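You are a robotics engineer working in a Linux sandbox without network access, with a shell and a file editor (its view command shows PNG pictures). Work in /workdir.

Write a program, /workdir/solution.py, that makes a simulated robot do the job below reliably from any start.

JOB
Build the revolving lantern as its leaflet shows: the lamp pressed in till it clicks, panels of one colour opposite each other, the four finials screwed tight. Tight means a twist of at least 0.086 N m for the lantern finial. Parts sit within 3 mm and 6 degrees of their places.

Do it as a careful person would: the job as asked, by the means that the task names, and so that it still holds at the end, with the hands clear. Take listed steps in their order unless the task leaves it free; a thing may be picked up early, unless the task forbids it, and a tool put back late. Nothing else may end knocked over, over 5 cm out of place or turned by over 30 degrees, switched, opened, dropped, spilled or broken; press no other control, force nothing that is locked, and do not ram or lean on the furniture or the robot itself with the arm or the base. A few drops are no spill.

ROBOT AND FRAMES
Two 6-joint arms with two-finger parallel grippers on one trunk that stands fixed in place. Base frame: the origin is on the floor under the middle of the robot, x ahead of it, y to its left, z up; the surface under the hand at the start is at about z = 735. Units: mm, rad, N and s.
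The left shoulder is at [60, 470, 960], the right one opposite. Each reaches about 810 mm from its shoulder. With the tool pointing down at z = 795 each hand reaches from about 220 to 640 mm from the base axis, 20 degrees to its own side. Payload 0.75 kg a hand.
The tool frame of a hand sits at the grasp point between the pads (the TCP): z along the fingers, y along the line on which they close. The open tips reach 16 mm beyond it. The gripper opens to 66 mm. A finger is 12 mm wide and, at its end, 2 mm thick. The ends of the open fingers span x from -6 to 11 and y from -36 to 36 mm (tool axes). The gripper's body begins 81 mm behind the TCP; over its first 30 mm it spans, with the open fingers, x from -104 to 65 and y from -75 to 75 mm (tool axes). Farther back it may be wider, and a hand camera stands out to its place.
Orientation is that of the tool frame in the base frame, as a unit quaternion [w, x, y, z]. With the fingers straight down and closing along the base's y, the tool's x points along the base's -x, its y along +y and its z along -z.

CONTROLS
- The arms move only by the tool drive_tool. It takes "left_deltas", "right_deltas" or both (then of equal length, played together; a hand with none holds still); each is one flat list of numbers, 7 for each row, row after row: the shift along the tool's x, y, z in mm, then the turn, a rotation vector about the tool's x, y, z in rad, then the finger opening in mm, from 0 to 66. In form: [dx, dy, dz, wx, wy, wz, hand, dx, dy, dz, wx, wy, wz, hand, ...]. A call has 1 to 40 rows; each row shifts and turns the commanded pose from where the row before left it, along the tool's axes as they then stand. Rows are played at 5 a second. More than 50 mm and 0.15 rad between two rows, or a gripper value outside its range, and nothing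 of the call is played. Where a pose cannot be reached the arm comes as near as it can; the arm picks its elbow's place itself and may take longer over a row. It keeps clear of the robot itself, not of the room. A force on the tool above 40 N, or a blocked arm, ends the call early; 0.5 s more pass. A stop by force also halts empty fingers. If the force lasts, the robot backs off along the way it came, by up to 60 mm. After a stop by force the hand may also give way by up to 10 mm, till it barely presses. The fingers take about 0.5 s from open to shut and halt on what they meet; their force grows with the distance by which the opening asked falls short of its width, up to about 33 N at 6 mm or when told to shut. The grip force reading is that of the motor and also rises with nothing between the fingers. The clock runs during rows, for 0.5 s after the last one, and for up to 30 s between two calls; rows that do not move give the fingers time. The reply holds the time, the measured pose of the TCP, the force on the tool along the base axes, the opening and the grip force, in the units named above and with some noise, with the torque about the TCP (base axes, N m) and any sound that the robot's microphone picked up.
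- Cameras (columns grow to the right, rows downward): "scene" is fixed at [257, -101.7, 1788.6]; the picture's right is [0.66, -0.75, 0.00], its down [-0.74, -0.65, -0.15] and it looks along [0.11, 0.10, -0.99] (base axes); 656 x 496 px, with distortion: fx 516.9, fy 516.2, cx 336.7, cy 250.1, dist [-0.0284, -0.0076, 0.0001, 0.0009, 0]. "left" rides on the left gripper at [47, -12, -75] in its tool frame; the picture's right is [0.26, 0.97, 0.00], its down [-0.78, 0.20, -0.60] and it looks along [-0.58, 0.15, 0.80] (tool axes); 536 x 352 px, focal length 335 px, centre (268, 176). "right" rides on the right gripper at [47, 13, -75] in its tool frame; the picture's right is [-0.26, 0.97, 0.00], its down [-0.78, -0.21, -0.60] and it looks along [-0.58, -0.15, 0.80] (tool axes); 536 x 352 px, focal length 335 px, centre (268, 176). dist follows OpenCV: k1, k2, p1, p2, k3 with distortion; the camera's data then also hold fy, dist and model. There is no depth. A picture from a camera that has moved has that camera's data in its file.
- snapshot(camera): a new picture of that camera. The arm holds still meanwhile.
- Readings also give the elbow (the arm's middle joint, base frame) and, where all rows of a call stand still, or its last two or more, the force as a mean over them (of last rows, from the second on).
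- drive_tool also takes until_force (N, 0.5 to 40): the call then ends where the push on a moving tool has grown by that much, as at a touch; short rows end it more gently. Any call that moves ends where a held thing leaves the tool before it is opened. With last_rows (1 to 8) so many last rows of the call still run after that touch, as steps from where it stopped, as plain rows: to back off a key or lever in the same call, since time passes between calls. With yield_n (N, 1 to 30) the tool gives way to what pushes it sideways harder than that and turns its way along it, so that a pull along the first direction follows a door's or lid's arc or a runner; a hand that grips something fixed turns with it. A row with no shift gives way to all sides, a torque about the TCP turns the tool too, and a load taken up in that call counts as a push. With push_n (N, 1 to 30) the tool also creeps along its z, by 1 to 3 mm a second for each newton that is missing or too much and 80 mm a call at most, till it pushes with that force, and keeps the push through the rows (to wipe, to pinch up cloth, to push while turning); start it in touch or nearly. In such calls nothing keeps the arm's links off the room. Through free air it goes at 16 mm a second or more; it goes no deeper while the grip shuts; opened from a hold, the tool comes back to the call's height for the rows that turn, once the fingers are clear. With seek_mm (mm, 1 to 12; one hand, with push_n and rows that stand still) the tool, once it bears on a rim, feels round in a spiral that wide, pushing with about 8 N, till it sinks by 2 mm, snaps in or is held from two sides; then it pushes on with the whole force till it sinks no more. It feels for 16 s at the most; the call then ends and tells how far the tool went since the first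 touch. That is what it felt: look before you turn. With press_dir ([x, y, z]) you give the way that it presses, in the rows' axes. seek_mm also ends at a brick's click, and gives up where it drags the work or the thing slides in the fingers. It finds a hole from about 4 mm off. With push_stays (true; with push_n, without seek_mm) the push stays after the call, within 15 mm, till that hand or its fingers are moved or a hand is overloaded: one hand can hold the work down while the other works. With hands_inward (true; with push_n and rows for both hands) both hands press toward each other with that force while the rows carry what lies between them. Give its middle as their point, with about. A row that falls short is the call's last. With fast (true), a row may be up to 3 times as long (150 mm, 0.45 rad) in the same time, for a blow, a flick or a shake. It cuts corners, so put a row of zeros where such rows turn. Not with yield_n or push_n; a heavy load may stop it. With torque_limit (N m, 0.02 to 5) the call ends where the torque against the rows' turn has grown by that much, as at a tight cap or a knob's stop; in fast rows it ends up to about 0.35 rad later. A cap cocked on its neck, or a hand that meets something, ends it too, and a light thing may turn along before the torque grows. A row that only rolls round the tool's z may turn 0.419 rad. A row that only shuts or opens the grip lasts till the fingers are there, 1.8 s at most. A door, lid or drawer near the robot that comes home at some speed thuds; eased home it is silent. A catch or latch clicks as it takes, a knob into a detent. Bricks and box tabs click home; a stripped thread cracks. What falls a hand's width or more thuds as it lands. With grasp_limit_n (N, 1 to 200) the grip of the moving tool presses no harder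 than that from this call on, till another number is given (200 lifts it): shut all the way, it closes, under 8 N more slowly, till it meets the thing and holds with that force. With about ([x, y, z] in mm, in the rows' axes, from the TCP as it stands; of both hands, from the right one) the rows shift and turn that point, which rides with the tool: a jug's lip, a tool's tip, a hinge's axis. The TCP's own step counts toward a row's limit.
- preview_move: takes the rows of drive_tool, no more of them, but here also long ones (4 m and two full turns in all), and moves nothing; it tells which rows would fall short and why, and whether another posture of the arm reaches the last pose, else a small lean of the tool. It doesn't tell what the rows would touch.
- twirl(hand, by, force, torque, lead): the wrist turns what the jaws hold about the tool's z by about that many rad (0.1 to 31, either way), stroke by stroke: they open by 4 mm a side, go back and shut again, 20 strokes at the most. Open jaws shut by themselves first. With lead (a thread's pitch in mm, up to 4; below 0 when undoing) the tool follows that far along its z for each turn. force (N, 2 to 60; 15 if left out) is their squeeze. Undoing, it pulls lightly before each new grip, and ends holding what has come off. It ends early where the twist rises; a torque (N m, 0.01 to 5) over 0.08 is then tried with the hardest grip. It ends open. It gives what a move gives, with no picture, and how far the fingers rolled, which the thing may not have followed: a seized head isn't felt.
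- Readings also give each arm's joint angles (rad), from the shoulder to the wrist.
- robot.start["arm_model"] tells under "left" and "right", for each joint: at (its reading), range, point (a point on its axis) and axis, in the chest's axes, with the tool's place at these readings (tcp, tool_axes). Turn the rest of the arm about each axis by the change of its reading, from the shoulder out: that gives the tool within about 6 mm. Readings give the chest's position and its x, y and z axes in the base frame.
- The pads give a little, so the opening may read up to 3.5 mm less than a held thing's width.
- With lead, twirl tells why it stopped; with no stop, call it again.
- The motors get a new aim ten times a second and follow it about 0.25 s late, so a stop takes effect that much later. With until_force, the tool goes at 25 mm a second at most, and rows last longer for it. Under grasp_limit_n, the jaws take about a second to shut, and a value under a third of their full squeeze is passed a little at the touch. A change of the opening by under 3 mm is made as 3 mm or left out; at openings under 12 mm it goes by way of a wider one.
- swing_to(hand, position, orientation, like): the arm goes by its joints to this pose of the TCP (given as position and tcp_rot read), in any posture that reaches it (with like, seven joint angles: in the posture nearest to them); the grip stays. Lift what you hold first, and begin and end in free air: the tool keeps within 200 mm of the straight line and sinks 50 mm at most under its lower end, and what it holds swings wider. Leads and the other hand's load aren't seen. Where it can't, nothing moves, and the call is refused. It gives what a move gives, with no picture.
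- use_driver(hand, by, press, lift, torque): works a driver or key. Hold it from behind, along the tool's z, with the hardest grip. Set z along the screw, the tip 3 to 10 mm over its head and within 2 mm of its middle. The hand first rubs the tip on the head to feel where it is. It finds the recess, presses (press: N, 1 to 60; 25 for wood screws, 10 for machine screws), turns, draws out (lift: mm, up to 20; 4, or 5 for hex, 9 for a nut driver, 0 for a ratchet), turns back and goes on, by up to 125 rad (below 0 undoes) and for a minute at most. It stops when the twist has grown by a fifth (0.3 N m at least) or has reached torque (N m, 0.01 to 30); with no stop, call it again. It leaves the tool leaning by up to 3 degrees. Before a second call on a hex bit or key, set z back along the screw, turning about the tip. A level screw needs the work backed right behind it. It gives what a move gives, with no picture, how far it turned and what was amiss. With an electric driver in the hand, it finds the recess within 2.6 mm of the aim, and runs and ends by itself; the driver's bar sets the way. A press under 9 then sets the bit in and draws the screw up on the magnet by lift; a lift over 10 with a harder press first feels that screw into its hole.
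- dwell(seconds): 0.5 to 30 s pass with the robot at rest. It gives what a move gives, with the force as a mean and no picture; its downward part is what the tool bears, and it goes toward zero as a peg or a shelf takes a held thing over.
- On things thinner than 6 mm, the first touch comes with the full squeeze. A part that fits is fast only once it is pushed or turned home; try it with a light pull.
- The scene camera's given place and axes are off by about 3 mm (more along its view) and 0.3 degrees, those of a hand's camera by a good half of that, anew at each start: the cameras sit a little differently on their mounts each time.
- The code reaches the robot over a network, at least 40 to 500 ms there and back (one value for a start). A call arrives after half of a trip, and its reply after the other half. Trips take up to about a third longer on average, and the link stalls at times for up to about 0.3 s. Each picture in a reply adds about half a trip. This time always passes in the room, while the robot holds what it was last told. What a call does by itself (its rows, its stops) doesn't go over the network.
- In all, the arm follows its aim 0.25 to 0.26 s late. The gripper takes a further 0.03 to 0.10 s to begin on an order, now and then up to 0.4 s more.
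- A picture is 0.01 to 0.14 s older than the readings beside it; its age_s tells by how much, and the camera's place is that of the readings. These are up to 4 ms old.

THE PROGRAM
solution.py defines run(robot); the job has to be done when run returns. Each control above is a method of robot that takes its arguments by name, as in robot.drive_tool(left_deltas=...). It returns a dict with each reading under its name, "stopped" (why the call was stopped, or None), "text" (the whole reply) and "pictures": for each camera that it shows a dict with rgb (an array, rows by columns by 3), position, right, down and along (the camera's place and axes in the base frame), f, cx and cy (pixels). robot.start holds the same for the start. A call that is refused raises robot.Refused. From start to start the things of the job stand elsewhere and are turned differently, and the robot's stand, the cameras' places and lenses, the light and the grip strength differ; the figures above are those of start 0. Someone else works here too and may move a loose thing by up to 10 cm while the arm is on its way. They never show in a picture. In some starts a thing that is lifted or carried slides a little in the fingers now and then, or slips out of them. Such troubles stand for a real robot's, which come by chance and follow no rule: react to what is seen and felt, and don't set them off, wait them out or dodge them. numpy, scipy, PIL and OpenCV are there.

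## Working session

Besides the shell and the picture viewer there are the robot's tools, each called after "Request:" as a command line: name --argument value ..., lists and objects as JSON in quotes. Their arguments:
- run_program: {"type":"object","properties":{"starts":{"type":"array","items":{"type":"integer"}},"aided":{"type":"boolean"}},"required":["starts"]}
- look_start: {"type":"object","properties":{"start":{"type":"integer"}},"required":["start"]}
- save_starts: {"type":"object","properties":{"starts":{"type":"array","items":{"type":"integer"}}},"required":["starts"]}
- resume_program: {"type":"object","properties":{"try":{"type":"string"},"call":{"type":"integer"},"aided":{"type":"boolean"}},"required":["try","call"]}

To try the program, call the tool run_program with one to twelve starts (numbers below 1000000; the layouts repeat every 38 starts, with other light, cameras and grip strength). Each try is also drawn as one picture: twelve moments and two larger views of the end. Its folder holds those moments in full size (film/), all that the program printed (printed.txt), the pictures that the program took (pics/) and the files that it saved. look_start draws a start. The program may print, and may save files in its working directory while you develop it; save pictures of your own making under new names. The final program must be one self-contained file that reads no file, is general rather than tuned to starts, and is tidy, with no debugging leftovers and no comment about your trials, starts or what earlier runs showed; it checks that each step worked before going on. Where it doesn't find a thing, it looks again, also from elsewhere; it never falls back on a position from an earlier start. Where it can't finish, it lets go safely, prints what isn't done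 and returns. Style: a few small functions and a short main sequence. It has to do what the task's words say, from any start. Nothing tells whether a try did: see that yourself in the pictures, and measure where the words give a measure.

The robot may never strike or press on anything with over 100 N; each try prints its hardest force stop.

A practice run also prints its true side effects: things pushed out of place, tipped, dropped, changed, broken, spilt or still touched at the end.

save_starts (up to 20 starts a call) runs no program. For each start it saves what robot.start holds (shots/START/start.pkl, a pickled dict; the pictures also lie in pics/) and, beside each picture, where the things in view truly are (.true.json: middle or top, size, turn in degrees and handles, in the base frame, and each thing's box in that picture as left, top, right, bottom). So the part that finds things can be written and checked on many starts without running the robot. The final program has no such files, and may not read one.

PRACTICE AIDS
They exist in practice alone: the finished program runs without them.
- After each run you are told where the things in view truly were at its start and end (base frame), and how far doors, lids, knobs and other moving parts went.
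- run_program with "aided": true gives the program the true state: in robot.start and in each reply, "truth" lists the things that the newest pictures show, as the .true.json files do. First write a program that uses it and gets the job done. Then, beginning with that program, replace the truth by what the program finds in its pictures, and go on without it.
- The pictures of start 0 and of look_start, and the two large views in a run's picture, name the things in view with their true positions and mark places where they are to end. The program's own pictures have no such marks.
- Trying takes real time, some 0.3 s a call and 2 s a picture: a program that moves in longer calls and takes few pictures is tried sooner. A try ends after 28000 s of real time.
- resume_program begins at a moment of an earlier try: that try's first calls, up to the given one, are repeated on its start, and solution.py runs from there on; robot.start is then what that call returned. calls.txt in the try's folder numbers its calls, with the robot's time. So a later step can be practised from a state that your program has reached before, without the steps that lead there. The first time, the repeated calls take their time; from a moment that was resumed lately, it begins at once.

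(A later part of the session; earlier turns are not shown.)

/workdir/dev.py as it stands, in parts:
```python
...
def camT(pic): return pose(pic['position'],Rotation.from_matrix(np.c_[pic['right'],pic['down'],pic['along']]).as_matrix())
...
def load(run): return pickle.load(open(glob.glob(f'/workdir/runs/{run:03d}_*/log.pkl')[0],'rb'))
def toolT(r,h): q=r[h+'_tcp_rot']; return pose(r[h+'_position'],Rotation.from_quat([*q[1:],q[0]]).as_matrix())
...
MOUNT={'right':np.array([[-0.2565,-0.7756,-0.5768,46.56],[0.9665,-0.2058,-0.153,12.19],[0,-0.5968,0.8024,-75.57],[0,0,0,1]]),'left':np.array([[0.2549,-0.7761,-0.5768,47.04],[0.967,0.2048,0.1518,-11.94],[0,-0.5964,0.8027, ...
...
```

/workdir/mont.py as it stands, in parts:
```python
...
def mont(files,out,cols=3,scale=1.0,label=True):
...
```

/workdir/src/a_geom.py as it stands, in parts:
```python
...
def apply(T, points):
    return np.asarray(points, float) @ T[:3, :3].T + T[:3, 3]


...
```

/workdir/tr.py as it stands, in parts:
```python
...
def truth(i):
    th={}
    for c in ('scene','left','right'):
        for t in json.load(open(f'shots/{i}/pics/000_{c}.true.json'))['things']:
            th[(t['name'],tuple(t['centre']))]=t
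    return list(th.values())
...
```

```bash
cd /workdir && cat dev.py xl.py tr.py mont.py crop.py
```

```text
import sys,pickle,glob,json,time
for f in sorted(glob.glob('/workdir/src/[abc]_*.py')): exec(compile(open(f).read(),f,'exec'))
np.set_printoptions(precision=2,suppress=True,linewidth=170)
from mont import mont
from crop import crop
def camT(pic): return pose(pic['position'],Rotation.from_matrix(np.c_[pic['right'],pic['down'],pic['along']]).as_matrix())
def proj(pic,P): return P[:,:2]/P[:,2:]*pic['f']+[pic['cx']-.5,pic['cy']-.5]
def vis(shape,T,pic):
    i=shape.outline(inv(T)[:3,3]); P=apply(T,shape.points[i]); ok=P[:,2]>10; i=i[ok];P=P[ok]
    uv=proj(pic,P); t=unit(proj(pic,P+.1*shape.along[i]@T[:3,:3].T)-uv); n=np.c_[-t[:,1],t[:,0]]
    H,W=pic['rgb'].shape[:2]; ok=(uv>2).all(1)&(uv<[W-3,H-3]).all(1)
    return i[ok],P[ok],uv[ok],n[ok]
def draw(pic,items,s=2,gamma=.7,roi=None):
    im=(255*(pic['rgb'][...,::-1]/255.)**gamma).astype(np.uint8); im=cv2.resize(im,None,fx=s,fy=s,interpolation=cv2.INTER_CUBIC)
    for sh,T in items:
        for u in vis(sh,T,pic)[2]:
            x,y=np.round((u+.5)*s-.5).astype(int); im[y:y+1+(s>2),x:x+1+(s>2)]=(0,255,0)
    if roi: x,y,w,h=[int(a*s) for a in roi]; im=im[y:y+h,x:x+w]
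    return im
def pnp(pic,P,uv,T0):
    from scipy.optimize import least_squares
    r=least_squares(lambda x:(proj(pic,apply(nudged(T0,x),P))-uv).ravel(),np.zeros(6),x_scale=[1,1,1,.01,.01,.01]); return nudged(T0,r.x),np.abs(r.fun).max()
def prep(pic):
    if 'f32' not in pic:
        pic['f32']=cv2.GaussianBlur(np.sqrt(pic['rgb'].astype(np.float32)*255),(0,0),.6)
        g=pic['rgb'].astype(np.float32); g=cv2.GaussianBlur(g,(0,0),1.2)
        dark=((g.max(2)<75)&(g.max(2)-g.min(2)<.33*g.max(2)+2)).astype(np.uint8)
        dark=cv2.morphologyEx(dark,cv2.MORPH_OPEN,np.ones((5,5),np.uint8))
        pic['mask']=cv2.dilate(dark,np.ones((11,11),np.uint8))>0
def match(pic,uv,n,R):
    prep(pic); s=np.arange(-R-1,R+1.01,.5); t=np.c_[n[:,1],-n[:,0]]
    pr=0
    for k in (-1,0,1):
        q=(uv[:,None]+k*t[:,None]+s[None,:,None]*n[:,None]).astype(np.float32)
        pr=pr+cv2.remap(pic['f32'],q[...,0],q[...,1],cv2.INTER_LINEAR,borderMode=cv2.BORDER_REPLICATE)/3
    g=np.linalg.norm(pr[:,2:]-pr[:,:-2],axis=2); s=s[1:-1]
    pk=(g[:,1:-1]>=g[:,2:])&(g[:,1:-1]>g[:,:-2])
    sc=np.where(pk,np.minimum(g[:,1:-1],25)*np.exp(-.5*(s[1:-1]/(R*.6))**2),0); j=sc.argmax(1)+1; k=np.arange(len(j))
    a,b,c=g[k,j-1],g[k,j],g[k,j+1]; d=s[j]+.25*(a-c)/np.minimum(a-2*b+c,-1e-6)
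    w=np.clip((b-3)/10,0,1)*(sc.max(1)>0)*~pic['mask'][uv[:,1].astype(int),uv[:,0].astype(int)]
    return np.where(w>0,d,0),w
def jac(pic,P,n,T):
    g=np.c_[n[:,0],n[:,1],-(n*P[:,:2]).sum(1)/P[:,2]]*pic['f']/P[:,2:]
    return np.c_[g,np.cross(P-T[:3,3],g)],g
def fitgeo(build,par,pics,Ts,free,Rs=(6,4,3,3,2,2,1.5,1.5),prior=1e-2):
    from scipy.spatial import cKDTree
    par=dict(par);Ts=list(Ts)
    for R in Rs:
        sh=build(**par); D=[]
        for k in free:
            s2=build(**{**par,k:par[k]+.05}); j=cKDTree(np.c_[s2.points,3*abs(s2.along)]).query(np.c_[sh.points,3*abs(sh.along)])[1]
            d=s2.points[j]-sh.points; d-=sh.along*(d*sh.along).sum(1)[:,None]; d[np.linalg.norm(d,axis=1)>.2]=0; D.append(d/.05)
        nf=len(free); N=nf+6*len(pics); A=np.diag([prior*30]*nf+[prior*.01]*3*0+([1e-3]*3+[10]*3)*len(pics)); b=np.zeros(N); rms=[]
        for m,(pic,T) in enumerate(zip(pics,Ts)):
            i,P,uv,n=vis(sh,T,pic); d,w=match(pic,uv,n,R); w=w/(1+(d/(R*.4))**2)
            J6,g=jac(pic,P,n,T); J=np.zeros((len(i),N)); J[:,nf+6*m:nf+6*m+6]=J6
            for k in range(nf): J[:,k]=(D[k][i]@T[:3,:3].T*g).sum(1)
            A+=J.T@(J*w[:,None]); b+=J.T@(w*d); rms.append(np.sqrt((w*d*d).sum()/w.sum()))
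        x=np.linalg.solve(A,b)
        for k in range(nf): par[free[k]]+=x[k]
        Ts=[nudged(T,x[nf+6*m:nf+6*m+6]) for m,T in enumerate(Ts)]
    print('rms',np.array(rms)); sd=np.sqrt(np.diag(np.linalg.inv(A)))
    print({k:(round(float(par[k]),2),round(float(sd[i]),2)) for i,k in enumerate(free)})
    return par,Ts
def load(run): return pickle.load(open(glob.glob(f'/workdir/runs/{run:03d}_*/log.pkl')[0],'rb'))
def toolT(r,h): q=r[h+'_tcp_rot']; return pose(r[h+'_position'],Rotation.from_quat([*q[1:],q[0]]).as_matrix())
def joints(r,h): return np.delete(r[h+'_joint angles'],2)*SIGN[h]
def omaps(pic):
    if 'om' not in pic:
        prep(pic); gx=cv2.Sobel(pic['f32'],-1,1,0)/8; gy=cv2.Sobel(pic['f32'],-1,0,1)/8
        M=[np.linalg.norm(gx*np.cos(a)+gy*np.sin(a),axis=2) for a in np.arange(12)*np.pi/12]
        M=[np.clip((M[k]-M[(k+6)%12]-1)/8,0,1)*~pic['mask'] for k in range(12)]
        pic['om']=[cv2.GaussianBlur(cv2.dilate(m.astype(np.float32),np.ones((3,3))),(0,0),1.2) for m in M]
    return pic['om']
def coarse(pic,sh,T,R):
    om=[np.pad(m,R) for m in omaps(pic)]; i,P,uv,n=vis(sh,T,pic); st=max(1,len(i)//400)
    S=np.zeros((2*R+1,2*R+1),np.float32)
    for (u,v),k in zip(np.round(uv[::st]).astype(int),np.round(np.arctan2(n[::st,1],n[::st,0])/np.pi*12).astype(int)%12): S+=om[k][v:v+2*R+1,u:u+2*R+1]
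    v,u=np.unravel_index(S.argmax(),S.shape); c=uv.mean(0)-[pic['cx'],pic['cy']]
    a,b=unit([*c,pic['f']]),unit([*(c+[u-R,v-R]),pic['f']])
    return S.max()/len(uv[::st]),pose(rotation=Rotation.from_rotvec(np.cross(a,b)).as_matrix())@T
def fit1(pic,sh,T,Rs=(6,5,4,3,3,2,2,1.5,1.5)):
    for R in Rs:
        i,P,uv,n=vis(sh,T,pic); d,w=match(pic,uv,n,R); w=w/(1+(d/(R*.4))**2); J=jac(pic,P,n,T)[0]
        A=J.T@(J*w[:,None])+np.diag([.1]*3+[1000]*3); T=nudged(T,np.linalg.solve(A,J.T@(w*d)))
    return T,w.sum()/len(w),np.sqrt((w*d*d).sum()/w.sum()),w.sum()
def base(S=50,B=9.8,wi=43,wo=57,wz=30.6,ro=19.2,ri=14.4,rz=20,h=5.7,pz=12,H=31,p0=2,p1=10,pw=65):
    c=shift(S,S)
    return Shape([box(pw,pw,(p0,p1)),box(wo,wo,(5,pz)),lathe((ro,pz),(ro,rz),n=32)]+fourfold(box((S-B,S+B),(S-B,S+B),(pz,H)),box((wi,wo),S-B,(pz,wz))),
       [circle(ri,rz,32)]+fourfold(apply(c,square(h,H))))
def grav(h,q):
    F=links(h,q); pts=[(1,apply(F[1],[20,0,200]),.8),(2,apply(F[2],[0,0,190]),.75),(5,apply(F[6],[-8,0,-120]),.85)]
    tau=np.zeros(6)
    for j,ax in enumerate((2,1,1,2,1,2)):
        for k,p,m in pts:
            if k>=j: tau[j]+=F[j][:3,ax]@np.cross(p-F[j][:3,3],[0,0,-9.81*m])/1000
    return tau
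MOUNT={'right':np.array([[-0.2565,-0.7756,-0.5768,46.56],[0.9665,-0.2058,-0.153,12.19],[0,-0.5968,0.8024,-75.57],[0,0,0,1]]),'left':np.array([[0.2549,-0.7761,-0.5768,47.04],[0.967,0.2048,0.1518,-11.94],[0,-0.5964,0.8027,-76.06],[0,0,0,1]])}
for _m in MOUNT.values(): _m[:3,:3]=Rotation.from_matrix(_m[:3,:3]).as_matrix()
CAL0={'right':([1.23,0.51,-0.29,-3.85,0.67,3.78],[-0.32,-0.83,-3.4,.05,.17,.03]),'left':([0.45,-0.06,0.05,-0.25,1.27,-1.63],[-0.05,1.03,-2.27,-0.24,0.11,-0.03])}
def cam0(l):
    h=l['cam']; o,m=CAL0[h]; return tool_at(h,joints(l['r'],h)+np.radians(o))@nudged(MOUNT[h],np.r_[m[:3],np.radians(m[3:])])
def moved(T,sets): return [apply(T,s) for s in sets]
import numpy as np, pickle, os, sys, time, cv2
from scipy.spatial.transform import Rotation as Rot
def pose(r,h):
    q=r[h+'_tcp_rot']; return np.array(r[h+'_position'],float), Rot.from_quat([q[1],q[2],q[3],q[0]]).as_matrix()
def unit(v): v=np.array(v,float); return v/np.linalg.norm(v)
CAM={'left':(np.array([47,-12,-75.]),unit([-.58,.15,.8])),'right':(np.array([47,13,-75.]),unit([-.58,-.15,.8]))}
def toolR(az,tilt,roll=0):
    """az: direction (deg) in which the camera looks; tilt>0 fingers point toward az"""
    D=np.diag([-1.,1,-1])
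    return Rot.from_euler('z',az,degrees=True).as_matrix()@Rot.from_euler('y',-tilt,degrees=True).as_matrix()@D@Rot.from_euler('z',roll,degrees=True).as_matrix()
def quat(R):
    q=Rot.from_matrix(R).as_quat(); return [float(q[3]),*map(float,q[:3])]
class X:
    def __init__(s,robot):
        s.robot=robot; s.r=robot.start; s.log=[]; s.grip={h:s.r[h+'_grip_width'] for h in CAM}
        s.cmd={h:pose(s.r,h) for h in CAM}
    def swing(s,h,p,R,**k):
        try: s.r=s.robot.swing_to(hand=h,position=list(map(float,p)),orientation=quat(R),**k); s.cmd[h]=(np.array(p,float),R); return True
        except s.robot.Refused as e: print('refused',p,e); return False
    def move(s,h,p,R=None,g=None,step=30,astep=.12,hold=0,**k):
        p0,R0=s.cmd[h]; p=np.array(p,float); R=R0 if R is None else R
        if g is not None: s.grip[h]=g
        rv=Rot.from_matrix(R0.T@R).as_rotvec()
        n=int(max(1,np.ceil(np.linalg.norm(p-p0)/step),np.ceil(np.linalg.norm(rv)/astep)))
        rows=[]; Rc=R0
        for i in range(n):
            rows+=[*(Rc.T@(p-p0)/n),*(rv/n),s.grip[h]]; Rc=Rc@Rot.from_rotvec(rv/n).as_matrix()
        rows+=[0,0,0,0,0,0,s.grip[h]]*hold
        s.r=s.robot.drive_tool(**{h+'_deltas':[float(x) for x in rows]},**k); s.cmd[h]=(p,R)
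        if s.r['stopped']: print('STOP',s.r['stopped'])
        return s.r
    def snap(s,c,tag=''):
        r=s.robot.snapshot(camera=c); pic=r['pictures'][c]
        s.log.append(dict(tag=tag,cam=c,pic=pic,r={k:v for k,v in s.r.items() if k!='pictures'},cmd=dict(s.cmd),truth=r.get('truth')))
        cv2.imwrite('x%02d_%s.png'%(len(s.log)-1,tag),pic['rgb'][...,::-1])
        pickle.dump(s.log,open('log.pkl','wb')); return pic
    def look(s,h,target,dist,az,tilt,tag='',roll=0):
        R=toolR(az,tilt,roll); o,a=CAM[h]
        a=unit(a+0.0*np.array([-1,0,0]))
        p=np.array(target)-R@(o+a*dist)
        print(tag,p.round())
        if s.swing(h,p,R):
            s.r=s.robot.dwell(seconds=.5); s.snap(h,tag)
    def show(s,h,tag=''):
        p,R=pose(s.r,h); pc,Rc=s.cmd[h]
        print(tag,s.r['time_s'],'p',p,'err',(p-pc).round(1),np.degrees(Rot.from_matrix(R@Rc.T).as_rotvec()).round(1),'F',s.r[h+'_contact_force'],'M',s.r[h+'_moment'],'g',s.r[h+'_grip_width'],s.r[h+'_gripper_force'],s.r['stopped'],[ (k,v) for k,v in s.r.items() if 'sound' in k or 'heard' in k])
import json,pickle,numpy as np
def truth(i):
    th={}
    for c in ('scene','left','right'):
        for t in json.load(open(f'shots/{i}/pics/000_{c}.true.json'))['things']:
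            th[(t['name'],tuple(t['centre']))]=t
    return list(th.values())
if __name__=='__main__':
  for i in range(40):
    T=truth(i)
    d=pickle.load(open(f'shots/{i}/start.pkl','rb'))
    s=d['pictures']['scene']
    f=lambda n:' '.join('(%d,%d,%d|%d,%d)'%(*t['centre'],t['yaw'],t['tilt']) for t in T if n in t['name'])
    print(i,'cam',s['position'].round(),s['f'],'board',f('board'),'base',f('base'),'roof',f('roof'),'drum',f('drum'),'lamp',f('lamp'))
    print('     fin',f('finial'), set(t['name'] for t in T)-{'lantern base','lantern drum','lantern post','red lantern panel','yellow lantern panel','lantern roof','spindle lamp','lantern finial','lantern work board'})
import sys,cv2,numpy as np
def mont(files,out,cols=3,scale=1.0,label=True):
    ims=[]
    for f in files:
        im=cv2.imread(f) if isinstance(f,str) else f.copy()
        if scale!=1: im=cv2.resize(im,None,fx=scale,fy=scale,interpolation=cv2.INTER_CUBIC if scale>1 else cv2.INTER_AREA)
        if label and isinstance(f,str): cv2.putText(im,f.split('/')[-1][:-4],(3,14),0,.5,(0,255,0),1)
        ims.append(im)
    H=max(i.shape[0] for i in ims); W=max(i.shape[1] for i in ims)
    ims=[np.pad(i,((0,H-i.shape[0]),(0,W-i.shape[1]),(0,0))) for i in ims]
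    cols=min(cols,len(ims))
    while len(ims)%cols: ims.append(np.zeros_like(ims[0]))
    cv2.imwrite(out,np.vstack([np.hstack(ims[i:i+cols]) for i in range(0,len(ims),cols)]))
if __name__=='__main__':
    mont(sys.argv[3:],'v/a.png',int(sys.argv[1]),float(sys.argv[2]))
import sys,cv2,numpy as np
from mont import mont
def crop(f,x,y,w,h,s,gamma=0.7,grid=True):
    im=cv2.imread(f) if isinstance(f,str) else f
    im=im[y:y+h,x:x+w]
    im=(255*(im/255.)**gamma).astype(np.uint8)
    im=cv2.resize(im,None,fx=s,fy=s,interpolation=cv2.INTER_CUBIC)
    if grid:
        for u in range((x//20+1)*20,x+w,20): cv2.line(im,(int((u-x+.5)*s),0),(int((u-x+.5)*s),6),(0,255,0)); cv2.putText(im,str(u),(int((u-x)*s)-8,17),0,.35,(0,255,0))
        for v in range((y//20+1)*20,y+h,20): cv2.line(im,(0,int((v-y+.5)*s)),(6,int((v-y+.5)*s)),(0,255,0)); cv2.putText(im,str(v),(8,int((v-y)*s)+5),0,.35,(0,255,0))
    return im
```

```bash
cd /workdir && python tr.py | cut -c1-260 | head -76; cat g7.py | head -30; cat g8.py | head -20; cat g9.py | head -30
```

```text
0 cam [ 257. -102. 1789.] 516.9 board (557,-33,749|-88,0) base (438,-57,759|101,0) roof (555,-274,760|97,0) drum (302,-241,775|-69,0) lamp (371,122,758|-115,90)
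     fin (350,-174,753|50,90) (617,-156,753|111,90) (614,-111,753|147,90) set()
1 cam [  88.  -89. 2086.] 658.9 board  base (532,-6,759|-92,0) roof (533,-255,760|-42,0) drum (304,-284,773|125,17) lamp (456,94,758|7,90)
     fin (382,-209,753|-10,88) (427,-87,753|88,87) (650,-64,753|43,88) (334,44,753|3,88) set()
2 cam [ 149. -130. 1720.] 561.4 board  base (549,-5,759|-27,0) roof (499,-210,760|-178,0) drum (403,-32,775|36,0) lamp (294,-216,753|170,83)
     fin (430,-99,753|152,90) (318,-306,753|125,90) (345,-259,753|85,90) (529,-333,744|-162,88) set()
3 cam [  50. -465. 2071.] 658.9 board  base (504,-116,759|3,0) roof (590,-302,760|37,0) drum (311,-127,775|-42,0) lamp (405,-53,758|-150,90)
     fin (319,-9,753|115,90) (425,64,753|127,90) (334,-309,753|-89,90) (435,-360,744|-146,88) set()
4 cam [ 247.  -76. 1748.] 558.8 board  base (515,31,759|-90,0) roof (519,-238,760|101,0) drum (539,-87,775|-72,0) lamp (359,-280,750|-89,89)
     fin (406,15,753|69,90) (464,-133,753|144,90) (358,67,753|99,90) (345,-63,753|119,90) set()
5 cam [ 282. -385. 1699.] 520.9 board  base (534,-27,759|-109,0) roof (581,-217,760|158,0) drum (314,-123,775|-175,0) lamp (418,-243,758|66,90)
     fin (596,-350,747|-58,0) (371,-354,744|115,88) (451,-171,753|140,90) (531,-351,744|-165,88) set()
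6 cam [ 275.  582. 1468.] 650.4 board  base (526,-91,759|92,0) roof (540,-235,760|-178,0) drum (414,177,775|173,0) lamp (546,22,758|165,90)
     fin (443,-239,753|-40,90) (649,-272,753|142,90) (629,-143,753|-65,90) (432,-69,753|57,90) set()
7 cam [ 249.   26. 1789.] 482.8 board  base (489,5,759|-91,0) roof (553,-218,760|-53,0) drum (290,-66,775|174,0) lamp (407,-95,758|133,90)
     fin (347,-69,753|43,90) (512,-96,753|-28,90) (310,66,753|-146,90) (313,-293,744|-89,88) set()
8 cam [ 111.  374. 2122.] 658.9 board  base (594,-27,759|117,0) roof (593,-255,760|143,0) drum (390,9,775|119,0) lamp (463,419,749|-102,90)
     fin (462,-4,753|44,90) (405,-120,753|164,90) (346,-73,753|7,90) (505,96,753|-156,90) set()
9 cam [ 246.  -37. 1754.] 497.2 board  base (535,-106,759|-93,0) roof (601,-305,760|4,0) drum (334,-141,775|109,0) lamp (464,-268,758|41,90)
     fin (564,-205,753|50,90) (419,-4,753|33,90) (329,-15,753|177,90) (426,-93,753|25,90) set()
10 cam [ 211. -128. 1797.] 493.4 board  base (464,7,759|9,0) roof (560,-220,760|174,0) drum (371,-179,775|-58,0) lamp (485,278,750|77,89)
     fin (255,-137,753|-118,87) (297,-318,744|-125,90) (264,-93,753|172,88) (310,-266,753|139,88) set()
11 cam [ 268. -273. 1789.] 476.1 board  base (537,-37,759|-25,0) roof (591,-280,760|64,0) drum (351,-36,775|7,0) lamp (543,84,758|152,90)
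     fin (311,-287,753|112,90) (504,-161,753|17,90) (434,70,753|99,90) (472,-233,753|83,90) set()
12 cam [ 246. -563. 1628.] 534.6 board  base (533,-55,759|21,0) roof (606,-250,760|8,0) drum (409,-108,775|-179,0) lamp (347,286,749|-9,90)
     fin (309,-181,753|-174,90) (338,-301,753|-65,90) (500,-267,753|131,90) (459,-364,744|-60,88) set()
13 cam [  41. -961. 1509.] 658.9 board  base (571,26,759|-176,0) roof (628,-199,760|-58,0) drum (475,-238,775|-175,0) lamp (378,65,758|134,90)
     fin (499,-70,753|96,88) (468,149,753|-80,88) (366,-14,753|40,88) (425,-123,753|64,88) set()
14 cam [ 232. -306. 1725.] 498.5 board  base (468,-13,759|145,0) roof (515,-215,760|-89,0) drum (304,-111,775|-104,0) lamp (408,-223,758|21,90)
     fin (331,-276,753|64,90) (449,-337,744|-84,90) (328,0,753|-64,90) (512,-345,744|146,128) set()
15 cam [ 297.  -64. 1780.] 564.2 board  base (540,-41,759|-93,0) roof (499,-329,759|111,5) drum (364,-293,775|0,0) lamp (428,7,758|39,90)
     fin (529,54,753|-114,90) (328,-223,753|-120,90) (430,-79,753|-18,90) (295,-318,744|173,88) set()
16 cam [ 324.    0. 1806.] 473.8 board  base (580,-56,759|120,0) roof (624,-323,760|94,0) drum (470,-229,775|117,0) lamp (373,235,749|-114,90)
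     fin (542,-376,744|-142,128) (442,-77,753|173,90) (389,-228,753|5,90) (410,-267,753|-42,90) set()
17 cam [ 137.  302. 2061.] 658.9 board  base (543,-25,759|-89,0) roof (614,-270,760|84,0) drum (432,93,775|-106,0) lamp (330,-7,758|162,90)
     fin (370,-72,753|98,90) (516,-116,753|-119,90) (643,-139,753|22,90) (470,-129,753|-61,90) set()
18 cam [ 214. -201. 1736.] 463.7 board  base (468,-6,759|-90,0) roof (490,-238,760|2,0) drum (350,-86,775|25,0) lamp (396,270,758|66,90)
     fin (342,-314,744|79,88) (267,-237,753|83,88) (374,72,753|20,88) (452,-107,753|56,88) set()
19 cam [ 130. -120. 2070.] 639.3 board  base (523,55,759|84,0) roof (602,-139,760|96,0) drum (345,-233,775|58,0) lamp (353,318,758|106,90)
     fin (403,-260,744|-120,88) (486,-193,753|149,88) (422,9,753|161,88) (348,-68,753|-177,88) set()
20 cam [  30. -245. 2076.] 639.4 board  base (481,-19,759|100,0) roof (502,-237,760|-30,0) drum (353,-84,775|-73,0) lamp (471,214,758|-121,90)
     fin (312,-294,753|28,88) (317,-16,753|62,88) (272,-214,753|54,88) (629,-163,753|105,88) set()
21 cam [ 245.   25. 1796.] 488.5 board  base (539,-83,759|-86,0) roof (606,-352,760|-9,0) drum (648,4,775|66,0) lamp (339,-174,758|100,90)
     fin (303,-51,753|104,90) (367,-343,753|-97,90) (582,31,753|-99,90) (438,-79,753|92,90) set()
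22 cam [ 296. -379. 1759.] 639.9 board  base (525,-47,759|-113,0) roof (631,-268,760|-172,0) drum (508,-274,775|-18,0) lamp (513,243,749|-168,90)
     fin (335,-224,753|47,90) (416,-124,753|5,90) (638,58,753|105,90) (327,-13,753|19,90) set()
23 cam [ 312.  -25. 1758.] 483.4 board  base (539,-85,759|-88,0) roof (518,-327,760|-73,0) drum (341,-388,772|103,14) lamp (405,-70,758|3,90)
     fin (517,-178,753|101,88) (409,-338,753|159,88) (443,-173,753|112,88) (451,-114,753|33,88) set()
24 cam [ 102. -141. 2089.] 658.9 board  base (515,-136,759|-85,0) roof (579,-350,760|-163,0) drum (427,-313,775|99,0) lamp (323,-337,761|-141,74)
     fin (688,-180,753|121,88) (408,-372,753|159,88) (402,-4,753|-130,88) (458,-240,753|-167,88) set()
25 cam [ 200. -109. 1812.] 490.6 board  base (612,-116,759|-174,0) roof (584,-310,760|52,0) drum (339,-35,775|-85,0) lamp (487,-169,758|8,90)
     fin (296,-219,753|27,90) (297,-351,744|104,88) (450,-297,753|-9,90) (305,-93,753|-120,90) set()
26 cam [ 249. -151. 1754.] 472.9 board  base (482,27,759|-87,0) roof (507,-210,760|84,0) drum (331,-112,775|-14,0) lamp (355,242,758|112,90)
     fin (344,-234,753|101,90) (270,-173,753|-160,90) (347,189,753|-141,90) (391,-15,753|155,90) set()
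27 cam [ 252. -306. 1772.] 511.5 board  base (527,3,759|48,0) roof (576,-278,760|137,0) drum (433,142,775|90,0) lamp (415,-291,758|-148,90)
     fin (328,-266,753|152,90) (294,-169,753|132,90) (447,-227,753|98,90) (616,-132,753|61,90) set()
28 cam [  24.  -85. 1732.] 560.5 board  base (489,-42,759|-93,0) roof (524,-325,760|46,5) drum (372,-111,775|105,0) lamp (615,-54,758|158,90)
     fin (402,-302,753|-5,88) (486,-135,753|89,88) (590,-146,753|49,88) (402,-190,753|142,88) set()
29 cam [ 312.  -80. 1793.] 504.6 board  base (531,-105,759|-57,0) roof (614,-301,760|28,0) drum (335,-140,775|-34,0) lamp (437,60,758|74,90)
     fin (412,-204,753|-165,90) (390,-360,753|73,90) (453,-240,753|174,90) (326,-11,753|32,90) set()
30 cam [ 316. -309. 1772.] 589.6 board  base (583,-46,759|-87,0) roof (632,-332,759|21,6) drum (397,-123,775|-170,0) lamp (350,12,758|-139,90)
     fin (464,-157,753|79,90) (490,-101,753|-101,90) (430,-307,753|30,90) (510,-305,753|55,90) set()
31 cam [ 160. -191. 1765.] 505.7 board  base (476,-49,759|-90,0) roof (523,-283,760|-121,0) drum (353,-140,775|65,0) lamp (415,-328,750|-22,89)
     fin (410,-283,753|3,88) (370,-44,753|133,88) (527,-167,753|175,88) (318,-216,753|59,88) set()
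32 cam [ 100. -193. 2084.] 658.9 board  base (618,-65,759|-178,0) roof (554,-292,759|5,7) drum (385,-63,775|-55,0) lamp (383,-281,758|-80,90)
     fin (339,108,753|43,90) (460,6,753|57,90) (663,-260,753|-15,90) (433,-304,744|125,90) set()
33 cam [ 115.   -5. 2092.] 658.9 board  base (606,-191,759|81,0) roof (463,-383,759|-140,5) drum (323,-160,775|-148,0) lamp (299,-56,758|74,90)
     fin (427,-141,753|-6,90) (364,-61,753|5,90) (309,-308,753|-21,90) (301,-269,753|93,90) set()
34 cam [  91. -237. 2088.] 658.9 board  base (498,-77,759|-133,0) roof (571,-282,760|-84,0) drum (332,-118,775|-170,0) lamp (400,212,750|91,88)
     fin (461,-246,753|24,88) (389,-269,753|81,88) (295,-40,753|-145,85) (447,-196,753|96,88) set()
35 cam [ 154.  -59. 1818.] 518.8 board  base (481,-54,759|-90,0) roof (547,-331,760|36,6) drum (305,-53,775|-112,0) lamp (370,128,758|-99,90)
     fin (270,-315,753|24,90) (411,-183,753|77,90) (442,-144,753|11,90) (354,-122,753|21,90) set()
36 cam [  97.  -79. 2091.] 658.9 board  base (491,-70,759|-93,0) roof (511,-256,760|-93,0) drum (367,-306,775|-99,0) lamp (285,-67,758|105,90)
     fin (293,0,753|77,90) (385,69,753|152,90) (449,-409,744|-72,90) (619,-201,753|115,90) set()
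37 cam [  50. -780. 1365.] 630.1 board  base (483,-51,759|91,0) roof (529,-295,760|150,0) drum (373,-223,775|-34,0) lamp (305,231,749|-130,90)
     fin (408,-323,753|58,90) (419,-139,753|120,90) (276,-408,744|117,90) (369,-144,753|-32,90) set()
from dev import *
L5=load(5);L6=load(6)
def rack(L=104,gw=3,gd=3,sr=3,st=121,hw=13,hz=20,px=103,py=90,pw=46.5,ph=103,hl=52,hx=7,hh=14,lean=0,x0=-74.5,y1=182,y0=-368,w=8):
    S=[box((x0,545),(y0,y1),(-9,0))]
    post=[box((-w,gd),(-w,gd),(0,L)),box((gd,w),(-w,-gw),(0,L)),box((-w,-gw),(gd,w),(0,L)),box((gw-.01,w),(gw-.01,w),(0,L)),lathe((sr,L),(sr,st-1),(sr-1,st),n=16)]
    for k in range(4):
        S+=moved(shift(0,50*k,hz)@turn('z',-90),post)+[box(hw,(50*k-hw,50*k+hw),(0,hz))]
        S+=moved(shift(px+48*k,py,0),[box(hx,hl,(0,hh)),apply(turn('y',lean),box(1.5,pw,(0,ph)))])
    return Shape(S,spacing=3)
TR=shift(319,55,744)@turn('z',1.8)
ls=L5[10:15]; pics=[l['pic'] for l in ls]
Ts=[inv(cam0(l))@TR for l in ls]
sh=rack()
if __name__=='__main__':
  mont([draw(p,[(sh,T)],2,roi=(60,0,420,352)) for p,T in zip(pics,Ts)][:4],'v/a.png',2)
from g7 import *
par=dict(L=104,gw=3,gd=3,sr=2.7,st=121,hw=15,hz=20,px=103,py=90,hl=52,hx=7,hh=14,lean=0,x0=-74.5,y1=182,w=8,ph=103,pw=46.5)
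l6=[l for l in L6 if l['cam']=='left' and l['tag']=='cal'][:6]
pics+= [l['pic'] for l in l6]; Ts+=[inv(cam0(l))@TR for l in l6]
par,Ts=fitgeo(rack,par,pics,Ts,list(par),Rs=(4,3,2,2,1.5))
print([gap(inv(cam0(l))@TR,T)[:3] for l,T in zip(ls,Ts)])
ims=[draw(pics[3],[(rack(**par),Ts[3])],4,roi=(170,0,160,150)),draw(pics[4],[(rack(**par),Ts[4])],2,roi=(140,50,320,300))]
def roof(S=50,t=8,hr=3.3,wi=38,cb=35,bw=5,bt=8,kr=10,k1=31,nr=6,n0=14,n1=20,fr=10,W=65):
    return Shape(fourfold(box((cb,W),(cb,W),(0,t)),box((wi,W),cb,(0,t)))+[box(wi,bw,(0,bt)),box(bw,wi,(0,bt)),lathe((fr,bt),(nr,n0)),lathe((nr,n0),(nr,n1)),lathe((kr-2,n1),(kr,n1+2),(kr,k1-1),(kr-1,k1+1))],fourfold(apply(shift(S,S),circle(hr,t,12))))
T=shift(555,-274,744)@turn('z',7); lr=L5[3:5]
par=dict(t=8,hr=3.3,wi=38,cb=35,bw=5,bt=8,kr=10,k1=31,nr=6,n0=14,n1=20,fr=10,W=65)
T2=[inv(cam0(l))@T for l in lr]; p2=[l['pic'] for l in lr]
par,T2=fitgeo(roof,par,p2,T2,[],Rs=(10,8,6,4))
par,T2=fitgeo(roof,par,p2,T2,list(par))
ims+=[draw(p,[(roof(**par),T)],2,roi=(110,30,320,300)) for p,T in zip(p2,T2)]
mont(ims,'v/a.png',2)
from dev import *
L5=load(5)
def ray(l,uv,z):
    C=cam0(l); p=l['pic']; d=C[:3,:3]@[(uv[0]-p['cx']+.5)/p['f'],(uv[1]-p['cy']+.5)/p['f'],1]; return C[:3,3]+d*(z-C[2,3])/d[2]
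def lying(l,a,b,z):
    A,B=ray(l,a,z),ray(l,b,z); print(np.linalg.norm(B-A)); return pose(A)@turn('z',heading(B-A))@turn('y',90)
def lamp(r=14,h=34,f0=7,f1=8.5,fz=44,f2=60,f3=2.5,sr=1.3,c0=83,c1=86,cr=4.5,t=97):
    return Shape([lathe((r-1,0),(r,1),(r,h-1),(r-1,h)),lathe((f0,h),(f1,fz),(f3,f2),n=16),lathe((sr,f2),(sr,t-4),(.3,t),n=12),lathe((cr,c0),(cr,c1),n=16)],spacing=1.5)
def finial(r=9.3,h=15,r1=7,h1=19,r2=3,h2=22,t=25):
    return Shape([lathe((r,0),(r,h),(r1,h1),(r2,h2),(.3,t),n=20)],spacing=1)
def drum(r=27,h=56,hr=6,ht=63):
    return Shape([lathe((r,0),(r,h),n=32),lathe((hr,h),(hr,ht))])
ims=[]
ls=[L5[13],L5[11]]; Ts=[inv(cam0(L5[13]))@lying(L5[13],(310,157),(205,221),758),inv(cam0(L5[11]))@lying(L5[11],(254,260),(130,288),758)]; ps=[l['pic'] for l in ls]
par=dict(h=34,f0=7,f1=8.5,fz=44,f2=60,f3=2.5,sr=1.3,c0=83,c1=86,cr=4.5,r=14)
par,Ts=fitgeo(lamp,par,ps,Ts,[],Rs=(4,3,3));par,Ts=fitgeo(lamp,par,ps,Ts,list(par),Rs=(4,3,3,2,2))
ims+=[draw(ps[0],[(lamp(**par),Ts[0])],4,roi=(185,120,150,120)),draw(ps[1],[(lamp(**par),Ts[1])],4,roi=(120,210,150,120))]
ls=[L5[7],L5[8],L5[9],L5[8]]; ps=[l['pic'] for l in ls]
Ts=[inv(cam0(l))@lying(l,a,b,753) for l,a,b in zip(ls,[(242,195),(250,163),(216,215),(277,286)],[(301,211),(252,217),(270,218),(222,289)])]
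par=dict(r=9.3,h=15,r1=7,h1=19,r2=3,h2=22)
par,Ts=fitgeo(finial,par,ps,Ts,[],Rs=(4,3,3));par,Ts=fitgeo(finial,par,ps,Ts,list(par),Rs=(3,3,2,2))
ims+=[draw(ps[0],[(finial(**par),Ts[0])],6,roi=(220,160,100,80)),draw(ps[1],[(finial(**par),Ts[1])],6,roi=(200,140,100,80))]
ls=L5[5:7]; ps=[l['pic'] for l in ls]; Ts=[inv(cam0(l))@shift(302,-241,744) for l in ls]
par=dict(h=56,hr=6,ht=63)
par,Ts=fitgeo(drum,par,ps,Ts,[],Rs=(6,4,3,3));par,Ts=fitgeo(drum,par,ps,Ts,list(par),Rs=(4,3,3,2,2))
ims+=[draw(ps[0],[(drum(**par),Ts[0])],3,roi=(200,100,200,160)),draw(ps[1],[(drum(**par),Ts[1])],3,roi=(160,115,200,160))]
print([apply(cam0(l)@T,[0,0,0]) for l,T in zip(ls,Ts)])
mont(ims,'v/a.png',2)
```

View /workdir/start0/pics/000_scene.png

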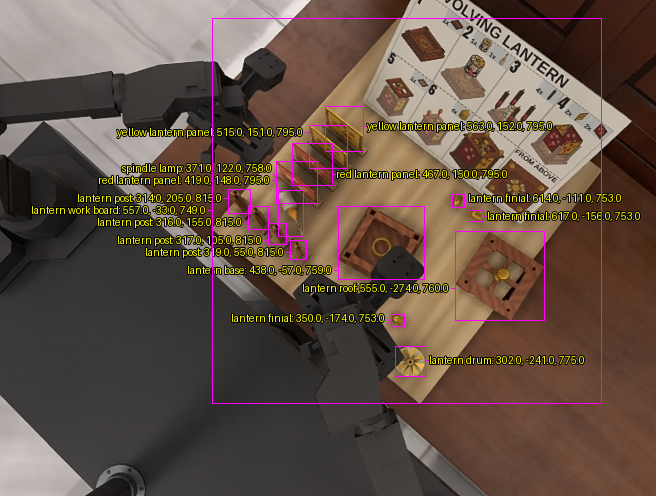

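```bash
cd /workdir && python - <<'E'
from dev import *
from tr import truth
ims=[]
for i in (2,6,8,13,19,23,24,33,37):
    d=pickle.load(open(f'shots/{i}/start.pkl','rb')); s=d['pictures']['scene']
    if i==2: print(s.keys(), s['dist'])
    X,Y=np.meshgrid(np.arange(820,150,-2.),np.arange(520,-560,-2.),indexing='ij')
    P=apply(inv(camT(s)),np.c_[X.ravel(),Y.ravel(),np.full(X.size,748)])
    K=np.array([[s['f'],0,s['cx']-.5],[0,s['fy'],s['cy']-.5],[0,0,1]])
    uv=cv2.projectPoints(P,np.zeros(3),np.zeros(3),K,np.array(s['dist']))[0].reshape(*X.shape,2).astype(np.float32)
    ims.append(cv2.remap(s['rgb'][...,::-1].copy(),uv,None,cv2.INTER_LINEAR))
mont(ims,'v/a.png',3)
out=[]
for i in range(38):
    T=truth(i); P=[t['centre'] for t in T if 'panel' in t['name']]
    p=max(P); D=np.hypot(470-p[1]-35,960-820); Dh=np.hypot(470-p[1]-35-197,960-820-35)
    out.append((i,len(P),int(p[0]),int(p[1]),int(np.hypot(p[0]-60,D-200)),int(np.hypot(p[0]-60,Dh))))
print(sorted(out,key=lambda o:-o[-1])[:12])
E
```

```text
dict_keys(['position', 'right', 'down', 'along', 'f', 'cx', 'cy', 'fy', 'dist', 'model', 'age_s', 'rgb']) [-0.03 -0.01  0.    0.    0.  ]
[(13, 4, 686, 200, 630, 635), (16, 4, 655, 100, 616, 619), (30, 4, 655, 143, 607, 611), (8, 4, 657, 175, 604, 609), (32, 4, 657, 175, 604, 609), (4, 4, 655, 189, 600, 606), (9, 4, 626, 74, 596, 598), (29, 4, 628, 87, 594, 597), (11, 4, 640, 153, 591, 595), (22, 4, 634, 142, 587, 591), (15, 4, 631, 140, 584, 588), (24, 4, 613, 73, 584, 586)]
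```

View /workdir/v/a.png

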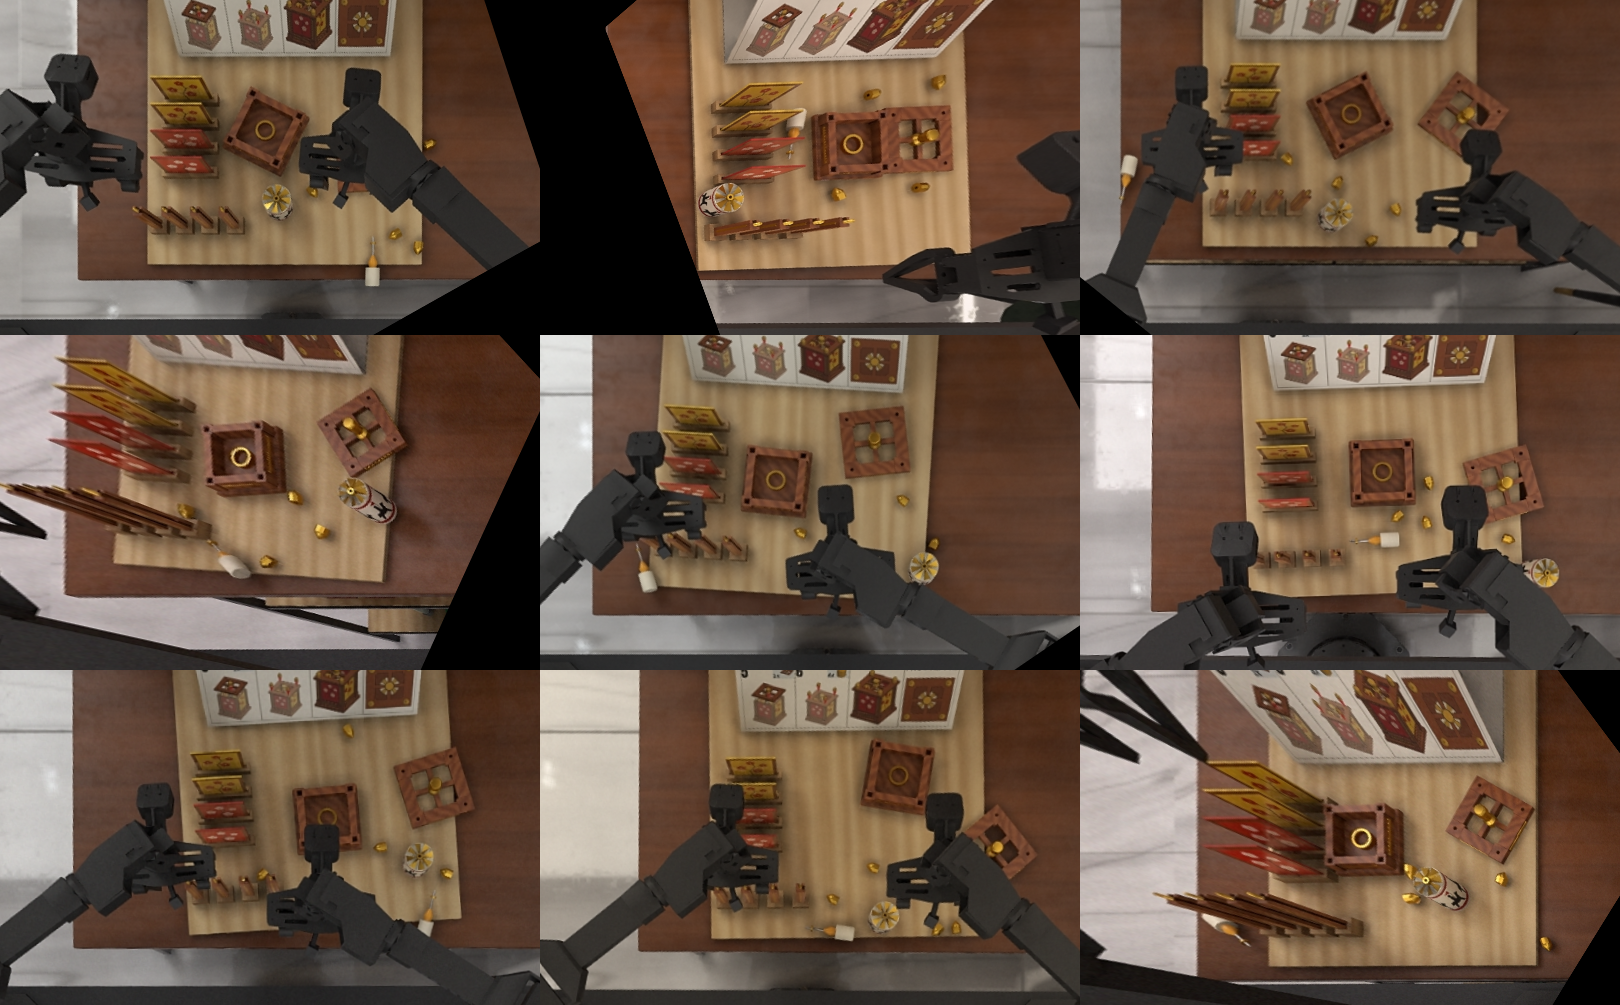

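```bash
cd /workdir && cat g4.py | head -50; python - <<'E'
from dev import *
from tr import truth
L=load(6); l=L[3]
print({k:(v.tolist() if hasattr(v,'tolist') else v) for k,v in l['pic'].items() if k!='rgb'}); print(l['r']['right_position'],l['r']['right_tcp_rot'],l['r']['right_joint angles'])
rows=[]
for i in range(40):
    d=pickle.load(open(f'shots/{i}/start.pkl','rb')); r=[]
    for c in ('scene','left','right'):
        s=d['pictures'][c]; im=cv2.GaussianBlur(s['rgb'].astype(np.float32),(0,0),1)+4; lg=np.log(im)
        gb=lg[...,1]-lg[...,2]; rg=lg[...,0]-lg[...,1]
        m=(im[...,0]>90)&(rg<.35)&(gb>.25)&(gb<.7)
        dk=(im.max(2)<90)&(abs(rg)<.2)&(abs(gb)<.2)
        r+=[np.median(im[m][:,1]) if m.sum()>500 else np.nan,np.median(rg[m]),np.median(gb[m]),np.percentile(im[dk][:,1],90),np.median(rg[dk]),np.median(gb[dk])]
    rows.append(r)
rows=np.array(rows); print('board g, rg, gb; robot g90, rg, gb'); print(np.nanpercentile(rows,[0,10,50,90,100],axis=0))
E
```

```text
from dev import *
from scipy.optimize import least_squares
L=[l for l in load(6) if l['tag']=='cal']; Ts=pickle.load(open('cal6.pkl','rb'))
sh=base(wz=31,h=4.7,pz=12.5,p0=2.3)
Ts=[fit1(l['pic'],sh,T,(2,1.5,1.5))[0] for l,T in zip(L,Ts)]
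def grav(h,q):
    F=links(h,q); pts=[(1,apply(F[1],[20,0,200]),.8),(2,apply(F[2],[0,0,190]),.75),(5,apply(F[6],[-8,0,-120]),.85)]
    tau=np.zeros(6)
    for j,ax in enumerate((2,1,1,2,1,2)):
        for k,p,m in pts:
            if k>=j: tau[j]+=F[j][:3,ax]@np.cross(p-F[j][:3,3],[0,0,-9.81*m])/1000
    return tau
for h in ('right','left'):
  I=[k for k,l in enumerate(L) if l['cam']==h]
  mount=inv(toolT(L[I[0]]['r'],h))@camT(L[I[0]]['pic'])
  Ms=np.array([gap(mount,inv(toolT(L[k]['r'],h))@camT(L[k]['pic'])) for k in I]); mount=nudged(mount,Ms.mean(0)); print(h,mount.round(4).tolist(),Ms.std(0))
  Q=[joints(L[k]['r'],h) for k in I]; G=np.array([grav(h,q) for q in Q]); Fr=np.array([joints_for(h,pose(*L[k]['cmd'][h]),q)-q for k,q in zip(I,Q)])
  W=[]
  for k in I:
    i,P,uv,n=vis(sh,Ts[k],L[k]['pic']); d,w=match(L[k]['pic'],uv,n,1.5); J=jac(L[k]['pic'],P,n,Ts[k])[0]; C=np.linalg.inv(J.T@(J*w[:,None])/2**2)+np.diag([.2**2]*3+[0]*3); W.append(np.linalg.cholesky(np.linalg.inv(C)).T)
  for mode in ('off','off+mount','off+mount+sag','off+mount+sag+back','off+mount+sag+gsign'):
    def res(x,raw=False):
        TB=nudged(shift(438,-57,744)@turn('z',11),[x[0],x[1],0,0,0,np.radians(x[2])]); r=[]
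        M=nudged(mount,np.r_[x[9:12],np.radians(x[12:15])]*('mount' in mode))
        for k,q,g,f,w in zip(I,Q,G,Fr,W):
            dq=x[3:9]+('sag' in mode)*x[15:21]*g+('back' in mode)*x[21:27]*np.tanh(np.degrees(f)/.2)+('gsign' in mode)*x[21:27]*np.tanh(g/.1)
            e=gap(Ts[k],inv(tool_at(h,q+np.radians(dq))@M)@TB); r.append(e if raw else w@e)
        return np.array(r) if raw else np.r_[np.ravel(r),x[:3]/.3,x[3:9]/4,x[9:12]/2,x[12:15]/.3,x[15:21]/1,x[21:]/.5]
    s=least_squares(res,np.zeros(27)); e=res(s.x,True); x=s.x
    print(mode,'cost %.0f'%s.cost,'rms',np.sqrt((e**2).mean(0))*[1,1,1,57,57,57],'\n    base',x[:3],'off',x[3:9],'mount',x[9:15],'sag',x[15:21],'back',x[21:])
  print(G[:6]); 
{'position': [483.9, -267.2, 1048.0], 'right': [-0.9771, -0.2094, 0.0369], 'down': [-0.146, 0.7874, 0.599], 'along': [-0.1545, 0.5799, -0.7999], 'f': 334.9, 'cx': 268.0, 'cy': 176.0, 'age_s': 0.041}
[470.3, -220.7, 972.7] [0.012, 0.852, -0.523, -0.014] [0.539, 0.468, 0.0, 1.199, 0.014, 1.508, -1.503]
board g, rg, gb; robot g90, rg, gb
[[ 96.17   0.14   0.28  46.8   -0.05  -0.05  95.54   0.11   0.28  37.35  -0.04  -0.02 102.48   0.11   0.28  30.8   -0.01  -0.  ]
 [107.57   0.17   0.3   54.78  -0.01  -0.02 103.28   0.18   0.3   39.7    0.05   0.03 122.15   0.17   0.3   38.23   0.06   0.04]
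 [118.21   0.2    0.33  61.06   0.03   0.01 115.73   0.21   0.33  45.1    0.08   0.06 134.72   0.19   0.33  43.5    0.08   0.07]
 [129.38   0.23   0.35  66.6    0.07   0.04 128.46   0.23   0.36  50.55   0.11   0.09 144.36   0.22   0.35  49.34   0.11   0.1 ]
 [133.11   0.27   0.39  72.1    0.1    0.08 140.23   0.3    0.39  59.11   0.17   0.14 159.24   0.25   0.38  71.36   0.13   0.11]]
```

```bash
cd /workdir && python - <<'E'
from dev import *
for h in ('left','right'):
    M=[]
    for i in range(40):
        d=pickle.load(open(f'shots/{i}/start.pkl','rb')); M.append(gap(MOUNT[h],inv(toolT(d,h))@camT(d['pictures'][h]))*[1,1,1,57,57,57])
    print(h,np.mean(M,0),np.std(M,0))
E
python g4.py 2>&1 | cut -c1-230 | grep -v '^ *\[' | head -24
python mont.py 3 1.0 runs/005_start0/x00*.png runs/005_start0/x03*.png runs/005_start0/x05*.png runs/005_start0/x06*.png runs/005_start0/x08*.png runs/005_start0/x10*.png runs/005_start0/x11*.png runs/005_start0/x13*.png runs/005_start0/x14*.png
```

```text
left [ 0.19 -0.66 -0.   -0.   -0.02 -0.08] [0.49 0.45 0.17 0.07 0.05 0.07]
right [ 0.59  0.13 -0.03 -0.02 -0.01  0.  ] [0.56 0.58 0.16 0.06 0.06 0.07]
right [[-0.2565, -0.7756, -0.5768, 46.5607], [0.9665, -0.2058, -0.153, 12.1874], [-0.0, -0.5968, 0.8024, -75.5738], [0.0, 0.0, 0.0, 1.0]] [0.29 0.55 0.18 0.   0.   0.  ]
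off cost 344 rms [0.54 0.41 0.92 0.55 0.32 0.25] 
    base [-1.7  -1.8  -0.36] off [ 1.22  0.09 -0.07 -3.84  0.65  4.29] mount [0. 0. 0. 0. 0. 0.] sag [0. 0. 0. 0. 0. 0.] back [0. 0. 0. 0. 0. 0.]
off+mount cost 219 rms [0.45 0.45 0.49 0.31 0.24 0.18] 
    base [-1.54 -1.71  0.14] off [ 1.23  0.51 -0.29 -3.85  0.67  3.78] mount [-0.32 -0.83 -3.4   0.05  0.17  0.03] sag [0. 0. 0. 0. 0. 0.] back [0. 0. 0. 0. 0. 0.]
off+mount+sag cost 187 rms [0.45 0.4  0.43 0.3  0.26 0.19] 
    base [-1.11 -1.25  0.23] off [ 1.22  0.3   0.37 -3.86  0.66  3.66] mount [-0.64 -1.1  -3.33 -0.    0.26  0.04] sag [ 0.    0.03 -0.2  -0.36  0.35 -0.97] back [0. 0. 0. 0. 0. 0.]
off+mount+sag+back cost 165 rms [0.41 0.38 0.38 0.29 0.25 0.18] 
    base [-1.   -1.14  0.29] off [ 1.21  0.38  0.31 -3.83  0.69  3.59] mount [-0.53 -1.2  -3.54 -0.01  0.27  0.04] sag [ 0.    0.02 -0.21  0.1   0.56 -0.81] back [-0.   -0.04  0.01  0.1   0.04  0.05]
off+mount+sag+gsign cost 179 rms [0.44 0.39 0.42 0.3  0.26 0.18] 
    base [-1.06 -1.19  0.22] off [ 1.21  0.36  0.28 -3.86  0.66  3.66] mount [-0.6  -1.11 -3.52 -0.    0.26  0.04] sag [-0.    0.02 -0.19 -0.06  0.45 -0.52] back [-0.    0.01  0.   -0.07 -0.02 -1.31]
left [[0.2549, -0.7761, -0.5768, 47.0358], [0.967, 0.2048, 0.1518, -11.9447], [0.0003, -0.5964, 0.8027, -76.0648], [0.0, 0.0, 0.0, 1.0]] [0.38 0.28 0.25 0.   0.   0.  ]
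off cost 203 rms [0.72 0.51 1.02 0.38 0.39 0.31] 
    base [-0.57  0.67  0.85] off [ 0.55 -0.38  0.29 -0.37  1.21 -2.37] mount [0. 0. 0. 0. 0. 0.] sag [0. 0. 0. 0. 0. 0.] back [0. 0. 0. 0. 0. 0.]
off+mount cost 91 rms [0.51 0.46 0.66 0.23 0.16 0.1 ] 
    base [-0.4   0.56 -0.03] off [ 0.45 -0.06  0.05 -0.25  1.27 -1.63] mount [-0.05  1.03 -2.27 -0.24  0.11 -0.03] sag [0. 0. 0. 0. 0. 0.] back [0. 0. 0. 0. 0. 0.]
off+mount+sag cost 84 rms [0.5  0.45 0.61 0.22 0.16 0.09] 
    base [-0.18  0.24  0.01] off [ 0.43 -0.09  1.1  -0.25  1.28 -1.71] mount [-0.05  1.12 -2.31 -0.24  0.16 -0.03] sag [-0.    0.01 -0.3  -0.29  0.3  -0.5 ] back [0. 0. 0. 0. 0. 0.]
off+mount+sag+back cost 69 rms [0.5  0.3  0.57 0.21 0.17 0.09] 
    base [-0.13  0.16  0.11] off [ 0.41  0.15  0.49 -0.2   1.32 -1.83] mount [-0.14  0.95 -2.17 -0.22  0.18 -0.03] sag [-0.    0.   -0.16  0.01  0.43 -0.55] back [-0.01  0.13  0.05  0.08 -0.01 -0.05]
off+mount+sag+gsign cost 79 rms [0.5  0.42 0.6  0.2  0.15 0.08] 
    base [-0.13  0.2  -0.11] off [ 0.44  0.03  1.45 -0.26  1.29 -1.56] mount [ 0.05  1.49 -2.42 -0.23  0.15 -0.04] sag [-0.    0.01 -0.42 -0.16 -0.77 -0.26] back [ 0.    0.    0.02 -0.03  0.22 -0.64]
```

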